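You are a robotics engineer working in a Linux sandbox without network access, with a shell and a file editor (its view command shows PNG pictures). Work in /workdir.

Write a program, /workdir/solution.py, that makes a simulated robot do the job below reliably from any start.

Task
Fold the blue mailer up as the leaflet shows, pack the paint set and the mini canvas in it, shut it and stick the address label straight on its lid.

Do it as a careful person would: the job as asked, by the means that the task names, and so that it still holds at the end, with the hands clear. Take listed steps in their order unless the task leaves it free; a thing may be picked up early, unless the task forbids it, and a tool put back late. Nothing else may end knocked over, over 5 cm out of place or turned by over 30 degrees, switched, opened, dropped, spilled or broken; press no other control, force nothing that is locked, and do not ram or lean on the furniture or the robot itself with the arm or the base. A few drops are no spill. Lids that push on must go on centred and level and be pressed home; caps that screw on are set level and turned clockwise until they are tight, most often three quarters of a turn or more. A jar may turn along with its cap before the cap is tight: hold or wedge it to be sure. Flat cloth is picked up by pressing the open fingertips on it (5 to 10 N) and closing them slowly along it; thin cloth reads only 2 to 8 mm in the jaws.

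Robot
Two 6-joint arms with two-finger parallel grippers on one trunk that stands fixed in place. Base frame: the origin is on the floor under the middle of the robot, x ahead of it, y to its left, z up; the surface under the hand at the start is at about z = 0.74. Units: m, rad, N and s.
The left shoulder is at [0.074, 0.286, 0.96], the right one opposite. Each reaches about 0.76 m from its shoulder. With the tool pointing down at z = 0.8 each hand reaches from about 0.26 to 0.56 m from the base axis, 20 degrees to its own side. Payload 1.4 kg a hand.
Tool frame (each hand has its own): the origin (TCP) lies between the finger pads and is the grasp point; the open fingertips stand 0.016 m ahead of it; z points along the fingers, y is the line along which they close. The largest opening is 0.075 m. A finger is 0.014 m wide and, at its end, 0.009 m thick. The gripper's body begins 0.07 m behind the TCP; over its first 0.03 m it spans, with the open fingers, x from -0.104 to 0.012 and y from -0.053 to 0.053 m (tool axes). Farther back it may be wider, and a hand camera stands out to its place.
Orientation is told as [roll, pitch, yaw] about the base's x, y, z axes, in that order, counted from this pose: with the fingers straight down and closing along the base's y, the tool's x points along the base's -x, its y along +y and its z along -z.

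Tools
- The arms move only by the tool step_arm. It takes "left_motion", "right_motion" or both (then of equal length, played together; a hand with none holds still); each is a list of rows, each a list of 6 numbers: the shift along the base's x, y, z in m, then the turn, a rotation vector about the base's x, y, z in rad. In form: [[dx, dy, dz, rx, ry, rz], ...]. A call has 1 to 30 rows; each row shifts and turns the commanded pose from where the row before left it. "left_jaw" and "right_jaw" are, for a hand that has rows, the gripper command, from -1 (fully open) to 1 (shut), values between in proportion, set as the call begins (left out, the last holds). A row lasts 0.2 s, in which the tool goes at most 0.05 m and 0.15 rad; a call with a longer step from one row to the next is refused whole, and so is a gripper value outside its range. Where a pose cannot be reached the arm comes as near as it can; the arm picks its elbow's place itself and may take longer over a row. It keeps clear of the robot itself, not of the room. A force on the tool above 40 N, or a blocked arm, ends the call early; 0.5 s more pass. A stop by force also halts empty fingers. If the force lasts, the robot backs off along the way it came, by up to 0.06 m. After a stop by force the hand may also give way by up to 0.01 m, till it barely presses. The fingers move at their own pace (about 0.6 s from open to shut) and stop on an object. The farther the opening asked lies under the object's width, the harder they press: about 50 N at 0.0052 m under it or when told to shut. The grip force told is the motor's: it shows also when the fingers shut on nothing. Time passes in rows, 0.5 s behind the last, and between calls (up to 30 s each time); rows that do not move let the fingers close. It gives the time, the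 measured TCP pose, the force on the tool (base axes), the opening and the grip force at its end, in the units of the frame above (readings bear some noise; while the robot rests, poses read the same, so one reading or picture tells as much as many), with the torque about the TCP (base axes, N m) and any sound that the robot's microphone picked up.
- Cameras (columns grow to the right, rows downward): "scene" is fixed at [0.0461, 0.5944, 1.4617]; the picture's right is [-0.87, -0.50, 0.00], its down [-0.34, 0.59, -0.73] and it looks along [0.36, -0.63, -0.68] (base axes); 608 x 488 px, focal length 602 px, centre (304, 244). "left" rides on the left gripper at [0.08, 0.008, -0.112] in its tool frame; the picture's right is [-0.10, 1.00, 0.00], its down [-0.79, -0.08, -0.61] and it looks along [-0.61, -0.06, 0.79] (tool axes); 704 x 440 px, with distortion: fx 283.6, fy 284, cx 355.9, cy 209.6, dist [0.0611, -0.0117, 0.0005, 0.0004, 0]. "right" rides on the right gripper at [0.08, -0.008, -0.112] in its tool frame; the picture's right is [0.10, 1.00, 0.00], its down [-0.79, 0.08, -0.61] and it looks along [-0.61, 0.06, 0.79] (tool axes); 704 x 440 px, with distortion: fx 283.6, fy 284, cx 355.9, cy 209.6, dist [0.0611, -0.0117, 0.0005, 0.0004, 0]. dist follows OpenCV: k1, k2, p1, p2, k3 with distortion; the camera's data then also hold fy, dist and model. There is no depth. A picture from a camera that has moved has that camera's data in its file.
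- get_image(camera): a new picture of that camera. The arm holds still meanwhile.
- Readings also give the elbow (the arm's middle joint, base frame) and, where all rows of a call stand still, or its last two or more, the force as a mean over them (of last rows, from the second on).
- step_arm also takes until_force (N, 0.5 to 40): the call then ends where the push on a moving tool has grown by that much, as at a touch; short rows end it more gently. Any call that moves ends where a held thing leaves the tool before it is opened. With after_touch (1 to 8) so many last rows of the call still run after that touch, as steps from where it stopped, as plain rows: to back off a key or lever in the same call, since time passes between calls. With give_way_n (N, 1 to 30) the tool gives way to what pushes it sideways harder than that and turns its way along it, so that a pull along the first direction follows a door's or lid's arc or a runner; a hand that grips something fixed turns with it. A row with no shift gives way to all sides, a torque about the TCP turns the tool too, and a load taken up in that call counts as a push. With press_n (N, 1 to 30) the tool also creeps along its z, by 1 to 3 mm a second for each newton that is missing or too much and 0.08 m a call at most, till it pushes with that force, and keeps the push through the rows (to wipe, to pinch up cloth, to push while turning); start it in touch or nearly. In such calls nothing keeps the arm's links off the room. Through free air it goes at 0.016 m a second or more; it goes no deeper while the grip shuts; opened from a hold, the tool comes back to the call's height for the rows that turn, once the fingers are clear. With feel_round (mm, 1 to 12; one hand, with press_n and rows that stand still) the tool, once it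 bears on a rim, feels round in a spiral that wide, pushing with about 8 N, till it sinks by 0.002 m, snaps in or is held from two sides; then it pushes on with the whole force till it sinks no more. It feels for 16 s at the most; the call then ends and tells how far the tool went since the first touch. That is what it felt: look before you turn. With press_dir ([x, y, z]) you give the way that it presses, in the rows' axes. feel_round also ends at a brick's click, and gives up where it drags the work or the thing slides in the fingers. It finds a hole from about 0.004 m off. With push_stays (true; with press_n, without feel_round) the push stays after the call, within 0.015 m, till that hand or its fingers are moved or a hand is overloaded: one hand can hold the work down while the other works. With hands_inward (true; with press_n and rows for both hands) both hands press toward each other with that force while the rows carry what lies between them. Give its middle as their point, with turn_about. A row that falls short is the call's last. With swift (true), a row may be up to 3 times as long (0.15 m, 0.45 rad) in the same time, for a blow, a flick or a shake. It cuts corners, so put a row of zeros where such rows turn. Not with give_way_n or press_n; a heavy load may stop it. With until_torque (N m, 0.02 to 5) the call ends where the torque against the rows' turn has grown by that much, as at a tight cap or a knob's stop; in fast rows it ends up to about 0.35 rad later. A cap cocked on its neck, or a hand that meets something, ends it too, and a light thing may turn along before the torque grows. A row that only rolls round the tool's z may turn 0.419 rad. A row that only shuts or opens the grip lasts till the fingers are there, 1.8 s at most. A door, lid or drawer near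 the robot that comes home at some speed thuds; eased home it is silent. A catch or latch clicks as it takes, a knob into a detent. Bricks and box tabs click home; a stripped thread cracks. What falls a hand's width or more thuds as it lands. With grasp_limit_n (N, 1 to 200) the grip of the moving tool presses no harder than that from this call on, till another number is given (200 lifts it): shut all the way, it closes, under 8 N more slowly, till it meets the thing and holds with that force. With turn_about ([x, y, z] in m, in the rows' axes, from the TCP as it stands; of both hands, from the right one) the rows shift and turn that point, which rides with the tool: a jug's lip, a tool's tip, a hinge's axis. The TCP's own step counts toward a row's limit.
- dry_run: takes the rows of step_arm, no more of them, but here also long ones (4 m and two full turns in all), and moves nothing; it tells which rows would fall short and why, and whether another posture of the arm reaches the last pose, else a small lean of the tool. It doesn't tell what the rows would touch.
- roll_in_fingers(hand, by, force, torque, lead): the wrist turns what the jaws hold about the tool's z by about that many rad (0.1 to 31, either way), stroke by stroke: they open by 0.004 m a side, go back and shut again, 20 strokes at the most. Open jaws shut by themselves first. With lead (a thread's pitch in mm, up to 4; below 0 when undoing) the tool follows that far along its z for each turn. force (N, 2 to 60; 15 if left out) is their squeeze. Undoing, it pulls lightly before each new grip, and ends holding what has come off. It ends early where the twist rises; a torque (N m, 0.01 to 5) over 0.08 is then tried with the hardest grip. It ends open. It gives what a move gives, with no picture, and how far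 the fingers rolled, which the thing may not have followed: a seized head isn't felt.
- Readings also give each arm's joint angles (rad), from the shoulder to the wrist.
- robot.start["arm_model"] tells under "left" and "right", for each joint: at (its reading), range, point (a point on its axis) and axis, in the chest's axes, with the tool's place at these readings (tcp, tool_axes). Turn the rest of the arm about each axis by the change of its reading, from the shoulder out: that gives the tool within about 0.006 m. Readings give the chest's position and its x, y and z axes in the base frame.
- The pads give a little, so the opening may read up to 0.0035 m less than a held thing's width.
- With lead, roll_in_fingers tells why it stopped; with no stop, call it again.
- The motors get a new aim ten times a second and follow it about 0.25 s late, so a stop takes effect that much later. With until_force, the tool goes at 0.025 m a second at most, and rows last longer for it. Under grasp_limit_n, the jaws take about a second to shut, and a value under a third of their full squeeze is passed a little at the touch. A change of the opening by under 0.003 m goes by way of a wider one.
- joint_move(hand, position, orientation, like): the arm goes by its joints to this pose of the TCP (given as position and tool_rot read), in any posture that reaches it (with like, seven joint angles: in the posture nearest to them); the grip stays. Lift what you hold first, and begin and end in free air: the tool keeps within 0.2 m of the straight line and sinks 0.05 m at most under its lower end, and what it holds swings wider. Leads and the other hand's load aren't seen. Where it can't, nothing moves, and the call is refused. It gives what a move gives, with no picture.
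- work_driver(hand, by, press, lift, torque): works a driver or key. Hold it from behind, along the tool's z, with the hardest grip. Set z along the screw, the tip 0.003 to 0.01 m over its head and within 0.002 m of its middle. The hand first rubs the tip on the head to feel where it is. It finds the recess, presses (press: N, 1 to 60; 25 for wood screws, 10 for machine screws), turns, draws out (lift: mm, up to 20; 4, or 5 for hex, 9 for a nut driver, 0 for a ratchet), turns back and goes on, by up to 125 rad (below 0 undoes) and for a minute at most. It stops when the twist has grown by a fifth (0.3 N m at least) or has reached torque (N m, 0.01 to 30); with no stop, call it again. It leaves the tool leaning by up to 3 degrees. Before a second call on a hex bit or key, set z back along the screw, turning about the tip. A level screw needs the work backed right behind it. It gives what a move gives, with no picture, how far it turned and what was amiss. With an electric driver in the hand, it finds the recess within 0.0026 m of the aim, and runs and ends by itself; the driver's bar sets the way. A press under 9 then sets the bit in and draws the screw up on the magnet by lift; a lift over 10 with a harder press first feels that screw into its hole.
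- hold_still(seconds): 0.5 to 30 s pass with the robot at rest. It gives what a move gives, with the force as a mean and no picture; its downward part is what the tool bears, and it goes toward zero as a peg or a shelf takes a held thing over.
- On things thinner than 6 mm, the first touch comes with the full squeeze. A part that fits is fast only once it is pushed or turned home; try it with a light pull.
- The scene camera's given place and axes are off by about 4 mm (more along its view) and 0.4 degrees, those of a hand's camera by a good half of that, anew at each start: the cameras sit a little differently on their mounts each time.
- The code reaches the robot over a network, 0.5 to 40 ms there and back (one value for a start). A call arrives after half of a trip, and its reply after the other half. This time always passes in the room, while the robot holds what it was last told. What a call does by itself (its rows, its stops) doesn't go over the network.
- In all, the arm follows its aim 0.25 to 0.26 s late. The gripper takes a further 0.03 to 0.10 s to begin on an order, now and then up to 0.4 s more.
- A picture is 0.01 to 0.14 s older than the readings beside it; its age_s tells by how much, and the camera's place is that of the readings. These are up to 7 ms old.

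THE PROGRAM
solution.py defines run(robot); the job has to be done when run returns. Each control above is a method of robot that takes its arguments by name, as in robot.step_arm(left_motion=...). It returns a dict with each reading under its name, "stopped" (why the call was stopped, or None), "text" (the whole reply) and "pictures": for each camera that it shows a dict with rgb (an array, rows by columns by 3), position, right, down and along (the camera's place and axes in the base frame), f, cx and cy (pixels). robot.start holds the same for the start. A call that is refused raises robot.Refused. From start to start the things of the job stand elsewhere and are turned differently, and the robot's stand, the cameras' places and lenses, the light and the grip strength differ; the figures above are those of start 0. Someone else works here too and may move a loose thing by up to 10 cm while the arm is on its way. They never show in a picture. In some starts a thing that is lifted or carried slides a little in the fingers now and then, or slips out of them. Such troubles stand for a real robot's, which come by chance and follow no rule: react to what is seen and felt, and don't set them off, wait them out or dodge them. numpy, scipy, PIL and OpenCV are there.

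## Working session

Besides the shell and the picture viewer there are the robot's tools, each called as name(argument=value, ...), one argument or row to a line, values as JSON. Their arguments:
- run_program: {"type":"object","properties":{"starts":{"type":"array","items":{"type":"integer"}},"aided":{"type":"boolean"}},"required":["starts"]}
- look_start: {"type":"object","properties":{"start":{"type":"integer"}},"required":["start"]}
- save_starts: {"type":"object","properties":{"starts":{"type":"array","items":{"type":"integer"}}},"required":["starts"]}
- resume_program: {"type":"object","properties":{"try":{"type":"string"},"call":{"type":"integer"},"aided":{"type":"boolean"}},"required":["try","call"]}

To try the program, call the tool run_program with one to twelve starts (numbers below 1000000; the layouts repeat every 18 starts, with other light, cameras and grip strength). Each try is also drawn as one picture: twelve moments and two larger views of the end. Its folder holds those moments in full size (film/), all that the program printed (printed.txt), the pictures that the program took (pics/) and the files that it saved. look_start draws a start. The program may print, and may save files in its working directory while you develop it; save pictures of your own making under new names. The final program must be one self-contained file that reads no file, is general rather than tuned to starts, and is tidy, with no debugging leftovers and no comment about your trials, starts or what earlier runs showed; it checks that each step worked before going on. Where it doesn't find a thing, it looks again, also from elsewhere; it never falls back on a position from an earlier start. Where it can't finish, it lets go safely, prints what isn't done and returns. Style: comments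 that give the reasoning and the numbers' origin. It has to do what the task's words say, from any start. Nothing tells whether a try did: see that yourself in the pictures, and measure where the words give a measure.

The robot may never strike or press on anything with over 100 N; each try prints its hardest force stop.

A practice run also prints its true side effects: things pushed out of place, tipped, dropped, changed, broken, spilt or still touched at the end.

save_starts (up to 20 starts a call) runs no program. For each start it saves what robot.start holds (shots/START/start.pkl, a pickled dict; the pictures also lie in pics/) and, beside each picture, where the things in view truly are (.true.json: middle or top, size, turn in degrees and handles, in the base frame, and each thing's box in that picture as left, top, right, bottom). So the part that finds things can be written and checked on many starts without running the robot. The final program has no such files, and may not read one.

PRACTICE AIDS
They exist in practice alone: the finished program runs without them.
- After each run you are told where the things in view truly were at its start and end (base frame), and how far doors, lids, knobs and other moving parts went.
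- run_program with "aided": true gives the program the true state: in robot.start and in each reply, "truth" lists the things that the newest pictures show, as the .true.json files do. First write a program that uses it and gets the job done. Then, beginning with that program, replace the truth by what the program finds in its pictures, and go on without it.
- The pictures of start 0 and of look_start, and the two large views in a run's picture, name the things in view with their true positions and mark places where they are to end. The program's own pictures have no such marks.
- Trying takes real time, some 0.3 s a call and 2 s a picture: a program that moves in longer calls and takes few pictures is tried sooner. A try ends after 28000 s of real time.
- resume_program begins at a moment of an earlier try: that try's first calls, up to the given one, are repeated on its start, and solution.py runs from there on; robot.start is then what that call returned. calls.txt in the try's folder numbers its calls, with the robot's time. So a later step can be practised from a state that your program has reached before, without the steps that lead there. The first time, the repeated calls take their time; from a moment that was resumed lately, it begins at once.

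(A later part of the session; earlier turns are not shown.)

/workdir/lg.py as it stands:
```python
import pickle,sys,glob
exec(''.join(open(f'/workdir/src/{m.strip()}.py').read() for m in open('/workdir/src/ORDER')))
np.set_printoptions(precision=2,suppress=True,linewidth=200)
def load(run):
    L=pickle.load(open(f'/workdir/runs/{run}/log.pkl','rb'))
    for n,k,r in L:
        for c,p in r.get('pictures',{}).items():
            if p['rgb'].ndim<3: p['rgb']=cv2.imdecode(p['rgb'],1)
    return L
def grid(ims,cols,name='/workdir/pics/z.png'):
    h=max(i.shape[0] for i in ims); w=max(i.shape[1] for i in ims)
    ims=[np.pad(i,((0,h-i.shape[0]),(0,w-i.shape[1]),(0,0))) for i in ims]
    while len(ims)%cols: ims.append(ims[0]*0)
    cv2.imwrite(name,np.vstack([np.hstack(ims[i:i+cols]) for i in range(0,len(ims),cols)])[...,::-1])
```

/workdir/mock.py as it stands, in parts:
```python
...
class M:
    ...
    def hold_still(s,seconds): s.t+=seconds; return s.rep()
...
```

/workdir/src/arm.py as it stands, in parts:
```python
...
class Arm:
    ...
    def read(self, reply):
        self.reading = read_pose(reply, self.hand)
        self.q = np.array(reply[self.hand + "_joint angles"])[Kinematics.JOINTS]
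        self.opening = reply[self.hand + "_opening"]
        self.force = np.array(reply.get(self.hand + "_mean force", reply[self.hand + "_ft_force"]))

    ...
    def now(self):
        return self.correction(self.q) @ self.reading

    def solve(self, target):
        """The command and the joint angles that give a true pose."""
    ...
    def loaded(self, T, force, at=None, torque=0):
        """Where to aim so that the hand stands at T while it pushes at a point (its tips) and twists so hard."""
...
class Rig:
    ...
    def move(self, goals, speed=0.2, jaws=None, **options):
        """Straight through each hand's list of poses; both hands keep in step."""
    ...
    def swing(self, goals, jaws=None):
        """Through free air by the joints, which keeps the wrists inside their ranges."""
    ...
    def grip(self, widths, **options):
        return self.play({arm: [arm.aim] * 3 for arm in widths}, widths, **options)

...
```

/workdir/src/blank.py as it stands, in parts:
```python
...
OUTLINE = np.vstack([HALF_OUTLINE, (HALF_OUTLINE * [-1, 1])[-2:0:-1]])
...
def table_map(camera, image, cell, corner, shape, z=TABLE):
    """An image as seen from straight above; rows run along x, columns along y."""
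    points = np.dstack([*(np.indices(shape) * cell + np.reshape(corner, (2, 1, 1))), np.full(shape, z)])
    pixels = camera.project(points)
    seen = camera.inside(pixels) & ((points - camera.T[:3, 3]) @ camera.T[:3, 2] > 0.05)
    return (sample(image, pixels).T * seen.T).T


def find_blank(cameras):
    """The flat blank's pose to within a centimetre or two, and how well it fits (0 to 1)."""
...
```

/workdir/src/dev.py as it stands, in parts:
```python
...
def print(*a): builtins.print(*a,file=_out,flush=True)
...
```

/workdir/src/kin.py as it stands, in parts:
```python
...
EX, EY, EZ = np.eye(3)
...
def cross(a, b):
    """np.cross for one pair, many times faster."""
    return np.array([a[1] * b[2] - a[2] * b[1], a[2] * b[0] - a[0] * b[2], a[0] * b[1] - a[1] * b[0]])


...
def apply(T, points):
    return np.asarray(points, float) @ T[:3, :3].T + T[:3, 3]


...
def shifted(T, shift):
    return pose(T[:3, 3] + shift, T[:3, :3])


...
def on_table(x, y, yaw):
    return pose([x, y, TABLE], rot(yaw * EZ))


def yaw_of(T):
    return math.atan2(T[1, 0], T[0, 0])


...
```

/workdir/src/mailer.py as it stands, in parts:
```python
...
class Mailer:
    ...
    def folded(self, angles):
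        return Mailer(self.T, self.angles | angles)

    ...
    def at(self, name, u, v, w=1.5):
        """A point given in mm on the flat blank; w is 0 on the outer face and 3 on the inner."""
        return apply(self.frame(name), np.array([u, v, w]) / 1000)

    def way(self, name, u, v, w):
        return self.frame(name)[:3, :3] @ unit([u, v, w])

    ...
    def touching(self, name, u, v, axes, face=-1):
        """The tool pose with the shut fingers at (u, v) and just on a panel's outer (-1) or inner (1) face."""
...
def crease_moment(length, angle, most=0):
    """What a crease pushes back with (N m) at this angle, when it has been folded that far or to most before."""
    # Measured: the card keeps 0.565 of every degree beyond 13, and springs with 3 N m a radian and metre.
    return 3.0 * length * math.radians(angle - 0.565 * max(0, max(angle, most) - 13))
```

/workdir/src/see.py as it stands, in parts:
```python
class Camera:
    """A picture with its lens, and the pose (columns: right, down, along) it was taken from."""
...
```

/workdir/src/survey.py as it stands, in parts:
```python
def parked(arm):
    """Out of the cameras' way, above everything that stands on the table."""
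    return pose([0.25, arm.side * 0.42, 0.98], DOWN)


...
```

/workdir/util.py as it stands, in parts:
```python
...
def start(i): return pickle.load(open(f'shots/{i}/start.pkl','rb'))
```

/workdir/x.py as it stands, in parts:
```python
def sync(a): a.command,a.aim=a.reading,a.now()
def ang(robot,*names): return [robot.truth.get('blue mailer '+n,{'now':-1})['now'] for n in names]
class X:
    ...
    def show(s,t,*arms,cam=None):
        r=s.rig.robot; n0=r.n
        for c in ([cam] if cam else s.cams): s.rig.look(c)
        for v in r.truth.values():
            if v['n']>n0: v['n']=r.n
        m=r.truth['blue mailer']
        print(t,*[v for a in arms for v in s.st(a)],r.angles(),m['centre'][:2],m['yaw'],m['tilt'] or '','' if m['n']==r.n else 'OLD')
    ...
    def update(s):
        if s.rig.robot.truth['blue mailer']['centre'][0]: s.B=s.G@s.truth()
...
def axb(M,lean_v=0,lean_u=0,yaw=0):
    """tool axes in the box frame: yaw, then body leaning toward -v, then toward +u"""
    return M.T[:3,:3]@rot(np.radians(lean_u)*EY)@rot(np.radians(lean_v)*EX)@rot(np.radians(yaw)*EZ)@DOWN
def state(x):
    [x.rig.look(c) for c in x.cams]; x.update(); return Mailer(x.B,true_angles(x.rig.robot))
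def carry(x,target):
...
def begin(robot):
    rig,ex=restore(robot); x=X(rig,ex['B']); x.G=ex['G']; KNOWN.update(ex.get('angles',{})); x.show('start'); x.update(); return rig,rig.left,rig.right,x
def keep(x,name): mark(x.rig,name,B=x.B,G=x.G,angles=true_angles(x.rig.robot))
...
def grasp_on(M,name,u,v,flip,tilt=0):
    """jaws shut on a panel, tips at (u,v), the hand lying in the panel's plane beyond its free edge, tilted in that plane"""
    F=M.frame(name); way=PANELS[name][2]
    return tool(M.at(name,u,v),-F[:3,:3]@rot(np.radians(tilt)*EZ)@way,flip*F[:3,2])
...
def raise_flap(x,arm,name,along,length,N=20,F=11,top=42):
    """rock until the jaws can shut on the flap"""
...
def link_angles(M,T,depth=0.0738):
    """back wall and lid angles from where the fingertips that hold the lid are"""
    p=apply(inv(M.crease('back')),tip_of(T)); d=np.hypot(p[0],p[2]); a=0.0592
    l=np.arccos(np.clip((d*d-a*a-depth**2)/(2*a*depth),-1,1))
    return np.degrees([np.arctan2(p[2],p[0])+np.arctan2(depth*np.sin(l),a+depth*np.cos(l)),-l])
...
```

```bash
cd /workdir && cat > t6.py <<'E'
exec(open('lg.py').read())
import json
ims=[]
for s in range(18):
    st=pickle.load(open(f'shots/{s}/start.pkl','rb')); c=Camera(st['pictures']['scene'])
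    im=table_map(c,c.rgb,0.005,(0.05,-0.65),(160,250)).astype(np.uint8).copy()
    T={}
    for f in glob.glob(f'shots/{s}/pics/*.true.json'):
        for t in json.load(open(f))['things']: T[t['name']]=t
    px=lambda p: np.round((np.array(p)[...,[1,0]]-(-0.65,0.05))/0.005).astype(np.int32)
    row=[]
    for n,t in T.items():
        if 'size' in t and 'centre' in t and n!='blue mailer':
            P=apply(on_table(*t['centre'][:2],np.radians(t['yaw'])),np.array([(1,1,0),(1,-1,0),(-1,-1,0),(-1,1,0)])*np.array(t['size'])/2)
            cv2.polylines(im,[px(P)],True,(255,0,0),1)
            if n in('paint set','mini canvas','address label'): row.append((n[:5],t['centre'][:2],t['yaw']))
    B,q=find_blank([Camera(p) for p in st['pictures'].values()]); cv2.polylines(im,[px(apply(B,np.c_[OUTLINE,0*OUTLINE[:,0]]))],True,(0,255,0),1)
    for xx in (0.2,0.4,0.6): cv2.line(im,px((xx,-0.65)),px((xx,-0.6)),(255,255,0))
    im=im[::-1,::-1].copy(); cv2.putText(im,str(s),(3,15),0,0.6,(255,0,255),2); ims.append(im)
    print(s,B[:2,3],round(np.degrees(yaw_of(B))),sorted(row))
grid(ims,5)
E
python3 t6.py
```

```text
0 [ 0.36 -0.01] -102 [('addre', [0.452, 0.339], -77.0), ('mini ', [0.498, -0.33], 44.0), ('paint', [0.382, -0.266], 119.0)]
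1 [ 0.41 -0.08] -123 [('addre', [0.458, 0.213], -119.0), ('mini ', [0.362, -0.344], -175.0), ('paint', [0.563, -0.297], 105.0)]
2 [ 0.37 -0.12] -111 [('addre', [0.471, 0.217], -59.0), ('mini ', [0.26, -0.441], -75.0), ('paint', [0.399, -0.403], 56.0)]
3 [ 0.44 -0.01] 51 [('addre', [0.406, 0.266], -107.0), ('mini ', [0.346, -0.29], 64.0), ('paint', [0.485, -0.377], -128.0)]
4 [ 0.29 -0.09] -81 [('addre', [0.465, 0.283], -108.0), ('mini ', [0.471, -0.295], 128.0), ('paint', [0.488, -0.398], -180.0)]
5 [0.42 0.08] -123 [('addre', [0.399, 0.395], -87.0), ('mini ', [0.441, -0.152], 21.0), ('paint', [0.453, -0.285], 134.0)]
6 [ 0.3  -0.06] -102 [('addre', [0.437, 0.217], -102.0), ('mini ', [0.348, -0.342], -163.0), ('paint', [0.489, -0.286], 37.0)]
7 [ 0.36 -0.03] -111 [('addre', [0.53, 0.19], -84.0), ('mini ', [0.409, -0.436], 106.0), ('paint', [0.493, -0.265], 102.0)]
8 [0.36 0.09] -81 [('addre', [0.511, 0.295], -74.0), ('mini ', [0.323, -0.234], -78.0), ('paint', [0.423, -0.217], -72.0)]
9 [ 0.52 -0.08] 33 [('addre', [0.453, 0.245], -90.0), ('mini ', [0.354, -0.437], 107.0), ('paint', [0.506, -0.414], -70.0)]
10 [ 0.41 -0.15] -9 [('addre', [0.353, 0.245], -90.0), ('mini ', [0.255, -0.41], 147.0), ('paint', [0.496, -0.4], 36.0)]
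11 [ 0.23 -0.17] -90 [('addre', [0.352, 0.23], -88.0), ('mini ', [0.452, -0.282], 59.0), ('paint', [0.339, -0.382], -135.0)]
12 [ 0.47 -0.05] 105 [('addre', [0.543, 0.231], -91.0), ('mini ', [0.66, -0.36], -158.0), ('paint', [0.436, -0.34], 56.0)]
13 [0.44 0.06] -135 [('addre', [0.313, 0.354], -83.0), ('mini ', [0.392, -0.323], -79.0), ('paint', [0.34, -0.204], -138.0)]
14 [ 0.23 -0.18] -84 [('addre', [0.404, 0.236], -128.0), ('mini ', [0.24, -0.451], 67.0), ('paint', [0.475, -0.437], -171.0)]
15 [0.39 0.06] 69 [('addre', [0.283, 0.324], -66.0), ('mini ', [0.36, -0.314], -110.0), ('paint', [0.235, -0.211], 154.0)]
16 [0.38 0.03] -39 [('addre', [0.376, 0.307], -63.0), ('mini ', [0.296, -0.157], -93.0), ('paint', [0.457, -0.311], 2.0)]
17 [ 0.28 -0.05] -75 [('addre', [0.276, 0.237], -84.0), ('mini ', [0.249, -0.421], -129.0), ('paint', [0.353, -0.39], 86.0)]
```

View /workdir/pics/z.png

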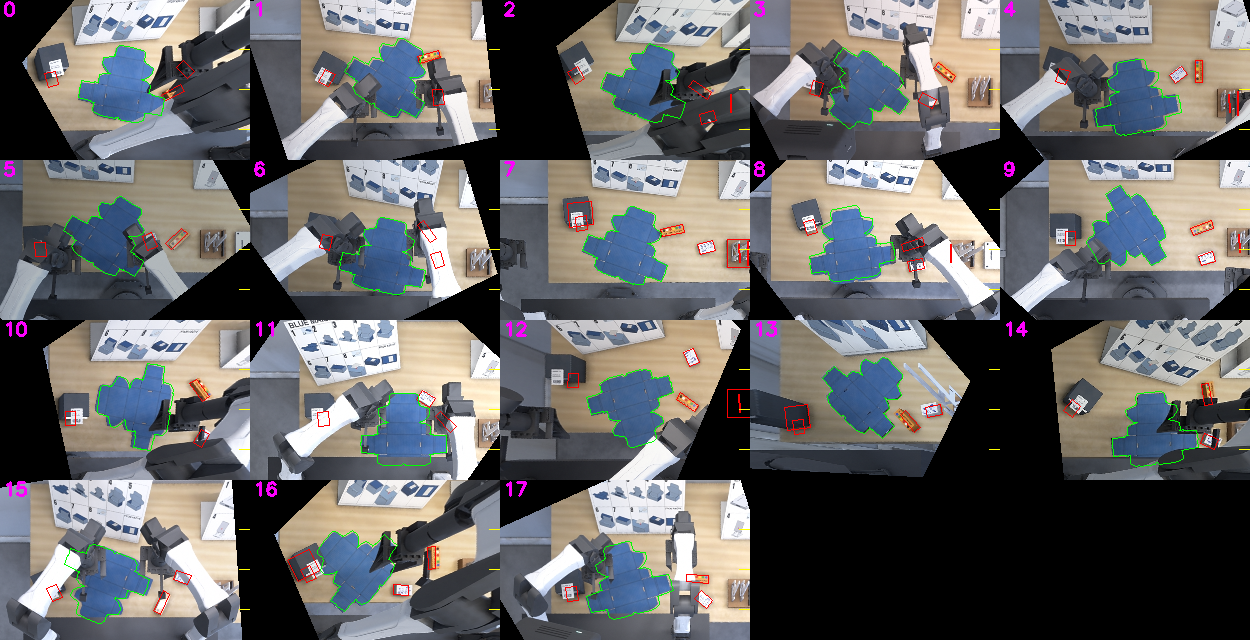

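```bash
cd /workdir && cat > e36.py <<'E'
def main(robot):
    rig,L,R,x=begin(robot)
    carry(x,on_table(0.34,-0.105,np.radians(-25)))
    x.cams=['scene','left']; rig.swing({R:parked(R)},jaws={R:0})
    C,f=raise_flap(x,L,'tuck',0,52.3); rig.grip({L:0},grasp_limit_n=200); x.show('gathered',L)
    M=state(x); f=max((1,-1),key=lambda f:grasp_on(M.folded({'tuck':90}),'tuck',0,207,f)[:3,1]@L.now()[:3,1])
    def G(b,l,lean,Mo=None):
        m=M.folded({'back':b,'lid':l,'tuck':90+lean-b-l}); T=grasp_on(m,'tuck',0,207,f)
        if Mo is None: return T
        ax=m.way('lid',1,0,0); p=m.at('lid',0,203); J=np.array([cross(ax,p-m.at('back',0,49)),cross(ax,p-m.at('lid',0,108.2))])
        F=np.linalg.solve(J.T@J+1e-5*np.eye(3),J.T@(np.array(Mo[:2])-Mo[2])); print('  F',F@M.T[:3,:3])
        return L.loaded(T,F,at=p,torque=ax*Mo[2])
    H=M.touching('floor',-20,-8,axb(M,20),1)
    rig.swing({R:shifted(H,-0.11*H[:3,2])}); rig.move({R:[shifted(H,-0.01*H[:3,2]),shifted(H,-0.003*EZ),R.loaded(H,-20*EZ+3*M.way('floor',0,1,0))]},speed=0.08)
    keep(x,'m')
    rig.move({L:[G(20,0,0),G(40,0,0)]},speed=0.1); x.show('lifted',L,R)
    rig.move({L:[G(20,0,-15),G(4,-4,-25)]},speed=0.1); x.show('down',L,R)
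    for b,l,lean,Mt in ((12,-19,-25,0),(25,-38,-20,0.1),(45,-62,-10,0.2),(70,-78,0,0.2),(95,-84,0,0.1),(120,-83,10,-0.05),(135,-80,20,-0.1)):
        s=rig.move({L:G(b,l,lean,0.7*np.array([crease_moment(0.17,b),-crease_moment(0.157,-l),Mt]))},speed=0.06); x.show((b,l,s,link_angles(M,shifted(L.now(),0.004*L.now()[:3,2]),0.0948)),L,R)
    for b,l,lean,Mt in ((110,-85,25,0),(90,-95,35,0.3),(85,-100,42,0.5)):
        s=rig.move({L:G(b,l,lean,0.7*np.array([0.1,-crease_moment(0.157,-l),Mt]))},speed=0.06); x.show((b,l,s,link_angles(M,shifted(L.now(),0.004*L.now()[:3,2]),0.0948)),L,R)
    robot.hold_still(seconds=4)
    rig.move({L:[G(82,-70,15),G(80,-50,15)]},speed=0.08); x.show('back',L)
    rig.grip({L:0.03}); rig.move({L:shifted(L.aim,-0.07*L.aim[:3,2])}); rig.move({R:[H,shifted(H,-0.09*H[:3,2])]}); x.show('up'); x.update(); keep(x,'c')
E
./b e36 043_start10 b
```

```text
resume 043_start10 122
```

resume_program(
  try="043_start10",
  call=122,
  aided=true,
)

```text
start 10: the program ran to its end; ended at 208 s after 87 calls; force stops 0; side effects: post mailer is still touched; post mailer flap is still touched; picture: runs/054_start10/film.png
truly, at the start (base frame, m): blue mailer middle [0.41, -0.138, 0.742], turned -11.0 degrees; paint set middle [0.496, -0.4, 0.749], turned 36.0 degrees; blue mailer inside top [0.411, -0.134, 0.743], turned -11.0 degrees; mini canvas middle [0.255, -0.41, 0.748], turned 147.0 degrees; address label middle [0.353, 0.245, 0.815], turned -90.0 degrees; blue mailer left back ear middle [0.32, -0.042, 0.742], turned to -0.0 degrees (shut 90.0, open 0.0); blue mailer left front ear middle [0.291, -0.193, 0.742], turned to -0.0 degrees (shut 90.0, open 0.0); blue mailer left lid wing middle [0.343, 0.033, 0.742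], turned to -0.0 degrees (shut 90.0, open 0.0); blue mailer left wall top middle [0.262, -0.109, 0.742], turned to -0.0 degrees (shut 90.0, open 0.0); blue mailer left inner wall middle [0.23, -0.103, 0.742], turned to -0.0 degrees (shut 90.0, open 0.0); blue mailer left outer wall middle [0.294, -0.116, 0.742], turned to -0.0 degrees (shut 90.0, open 0.0); blue mailer front wall middle [0.395, -0.215, 0.742], turned to -0.0 degrees (shut 90.0, open 0.0); blue mailer back wall middle [0.425, -0.061, 0.742], turned to -0.0 degrees (shut 90.0, open 0.0); blue mailer lid middle [0.44, 0.014, 0.742], turned to -0.0 degrees (shut 90.0, open 0.0); blue mailer tuck flap middle [0.454, 0.086, 0.742], turned to 0.0 degrees (shut 90.0, open 0.0); blue mailer right front ear middle [0.499, -0.234, 0.742], turned to -0.0 degrees (shut 90.0, open 0.0)
truly, at the end (base frame, m): blue mailer middle [0.337, -0.111, 0.741], turned -25.0 degrees; paint set middle [0.496, -0.4, 0.749], turned 36.0 degrees; blue mailer inside top [0.339, -0.108, 0.743], turned -25.0 degrees; address label middle [0.353, 0.245, 0.815], turned -90.0 degrees; blue mailer tuck flap middle [0.371, -0.037, 0.867], turned to -12.1 degrees (shut 90.0, open 0.0); blue mailer front wall middle [0.314, -0.161, 0.77], turned to 79.3 degrees (shut 90.0, open 0.0); blue mailer lid middle [0.377, -0.025, 0.795], turned to 97.3 degrees (shut 90.0, open 0.0); blue mailer left front ear middle [0.218, -0.116, 0.769], turned to -1.1 degrees (shut 90.0, open 0.0); blue mailer back wall middle [0.37, -0.04, 0.746], turned to 7.8 degrees (shut 90.0, open 0.0); blue mailer left outer wall middle [0.23, -0.062, 0.742], turned to 0.1 degrees (shut 90.0, open 0.0); blue mailer left lid wing middle [0.288, 0.016, 0.795], turned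 to 0.2 degrees (shut 90.0, open 0.0); blue mailer right lid wing middle [0.466, -0.067, 0.795], turned to 0.5 degrees (shut 90.0, open 0.0); blue mailer left back ear middle [0.273, 0.003, 0.745], turned to 0.2 degrees (shut 90.0, open 0.0); blue mailer left wall top middle [0.2, -0.048, 0.742], turned to -0.1 degrees (shut 90.0, open 0.0); blue mailer right front ear middle [0.41, -0.205, 0.769], turned to -1.1 degrees (shut 90.0, open 0.0); blue mailer right outer wall middle [0.444, -0.161, 0.742], turned to 0.3 degrees (shut 90.0, open 0.0)
truly, parts that move: blue mailer left back ear turns from 90 (shut) to 0 (open) degrees: -0 at the start, -0 to 0.2 on the way, 0.2 at the end; blue mailer left front ear turns from 90 (shut) to 0 (open) degrees: -0 at the start, -1.1 to -0 on the way, -1.1 at the end; blue mailer left lid wing turns from 90 (shut) to 0 (open) degrees: -0 at the start, -0 to 0.2 on the way, 0.2 at the end; blue mailer left wall top turns from 90 (shut) to 0 (open) degrees: -0 at the start, -0.1 to -0 on the way, -0.1 at the end; blue mailer left inner wall turns from 90 (shut) to 0 (open) degrees: -0 at the start, -0 to -0 on the way, -0 at the end; blue mailer left outer wall turns from 90 (shut) to 0 (open) degrees: -0 at the start, -0 to 0.3 on the way, 0.1 at the end; blue mailer front wall turns from 90 (shut) to 0 (open) degrees: -0 at the start, -0 to 80.1 on the way, 79.3 at the end; blue mailer back wall turns from 90 (shut) to 0 (open) degrees: -0 at the start, -0 to 31.6 on the way, 7.8 at the end
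EXC
```

```bash
cd /workdir && ./o | tail -n +13
```

```text
   w 31.5 rest 42 [-0.3 -2.8 21.3]
gathered [ -0.6 200.3   3.2] [ 3. -0.  2.] 2.1 tf=89 [0.339, -0.108] -24.0  
== mark m 187
lifted [ -0.  168.1  99.8] [ 2. -1. -5.] 2.1 [-20.2 -11.    1.5] [-0. -2. 20.] 0.0 bw=32 l=11 tf=48 [0.341, -0.108] -25.0  
down [ -1.9 205.   10.6] [-9. -0.  2.] 2.1 [-20.3  -9.9   1.8] [ 0. -2. 18.] 0.0 bw=4 l=-1 tf=63 [0.341, -0.106] -24.0  
  F [  0.   -10.33   0.41]
(12, -19, None, array([ 24.1, -36.2])) [ -2.3 197.5   9.4] [-4. 14.  2.] 2.1 [-20.5 -11.3   1.6] [ 1. -3. 21.] 0.0  [0.34, -0.107] -24.0  
  F [ 0.   -9.69  0.04]
(25, -38, None, array([ 25.97, -38.96])) [ -2.  195.9   9.9] [ 9. 15. -1.] 2.1 [-20.9 -12.    1.3] [-0. -3. 23.] 0.0 tf=70 [0.339, -0.108] -24.0  
  F [-0.   -9.43 -0.81]
(45, -62, None, array([ 34.  , -46.51])) [ -0.3 191.1  18. ] [-0. 16.  1.] 2.1 [-21.6 -14.1   1. ] [ 1. -3. 25.] 0.0 bw=5 tf=79 [0.338, -0.11] -25.0  
  F [ 0.   -9.41 -2.68]
(70, -78, None, array([ 51.56, -53.08])) [ -1.5 180.2  49.3] [ 6. 19.  4.] 2.1 [-22.4 -15.3   1. ] [ 1. -5. 26.] 0.0 bw=10 l=12 tf=74 [0.337, -0.111] -25.0  
  F [-0.   -8.91 -5.17]
(95, -84, None, array([ 89.71, -77.48])) [ -2.7 141.8  84.8] [ 3. 10. 12.] 2.1 [-22.3 -15.3   1.1] [ 0. -4. 26.] 0.0 bw=-0 l=61 tf=32 [0.337, -0.111] -25.0  
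  F [ 0.   -7.26 -8.28]
Traceback (most recent call last):
  File "solution.py", line 845, in run
    try: main(rec)
         ~~~~^^^^^
  File "solution.py", line 1115, in main
    s=rig.move({L:G(b,l,lean,0.7*np.array([crease_moment(0.17,b),-crease_moment(0.157,-l),Mt]))},speed=0.06); x.show((b,l,s,link_angles(M,shifted(L.now(),0.004*L.now()[:3,2]),0.0948)),L,R)
  File "solution.py", line 434, in move
    return self.play(paths, jaws, **options)
           ~~~~~~~~~^^^^^^^^^^^^^^^^^^^^^^^^
  File "solution.py", line 420, in play
    raise Trouble(next(l for l in reply["text"].splitlines() if "out of reach" in l))
<run_path>.Trouble: left hand out of reach, approached as far as the arm can: row 5 (row 5: the arm would meet the other arm; short by 0.01 m and 0.035 rad)
```

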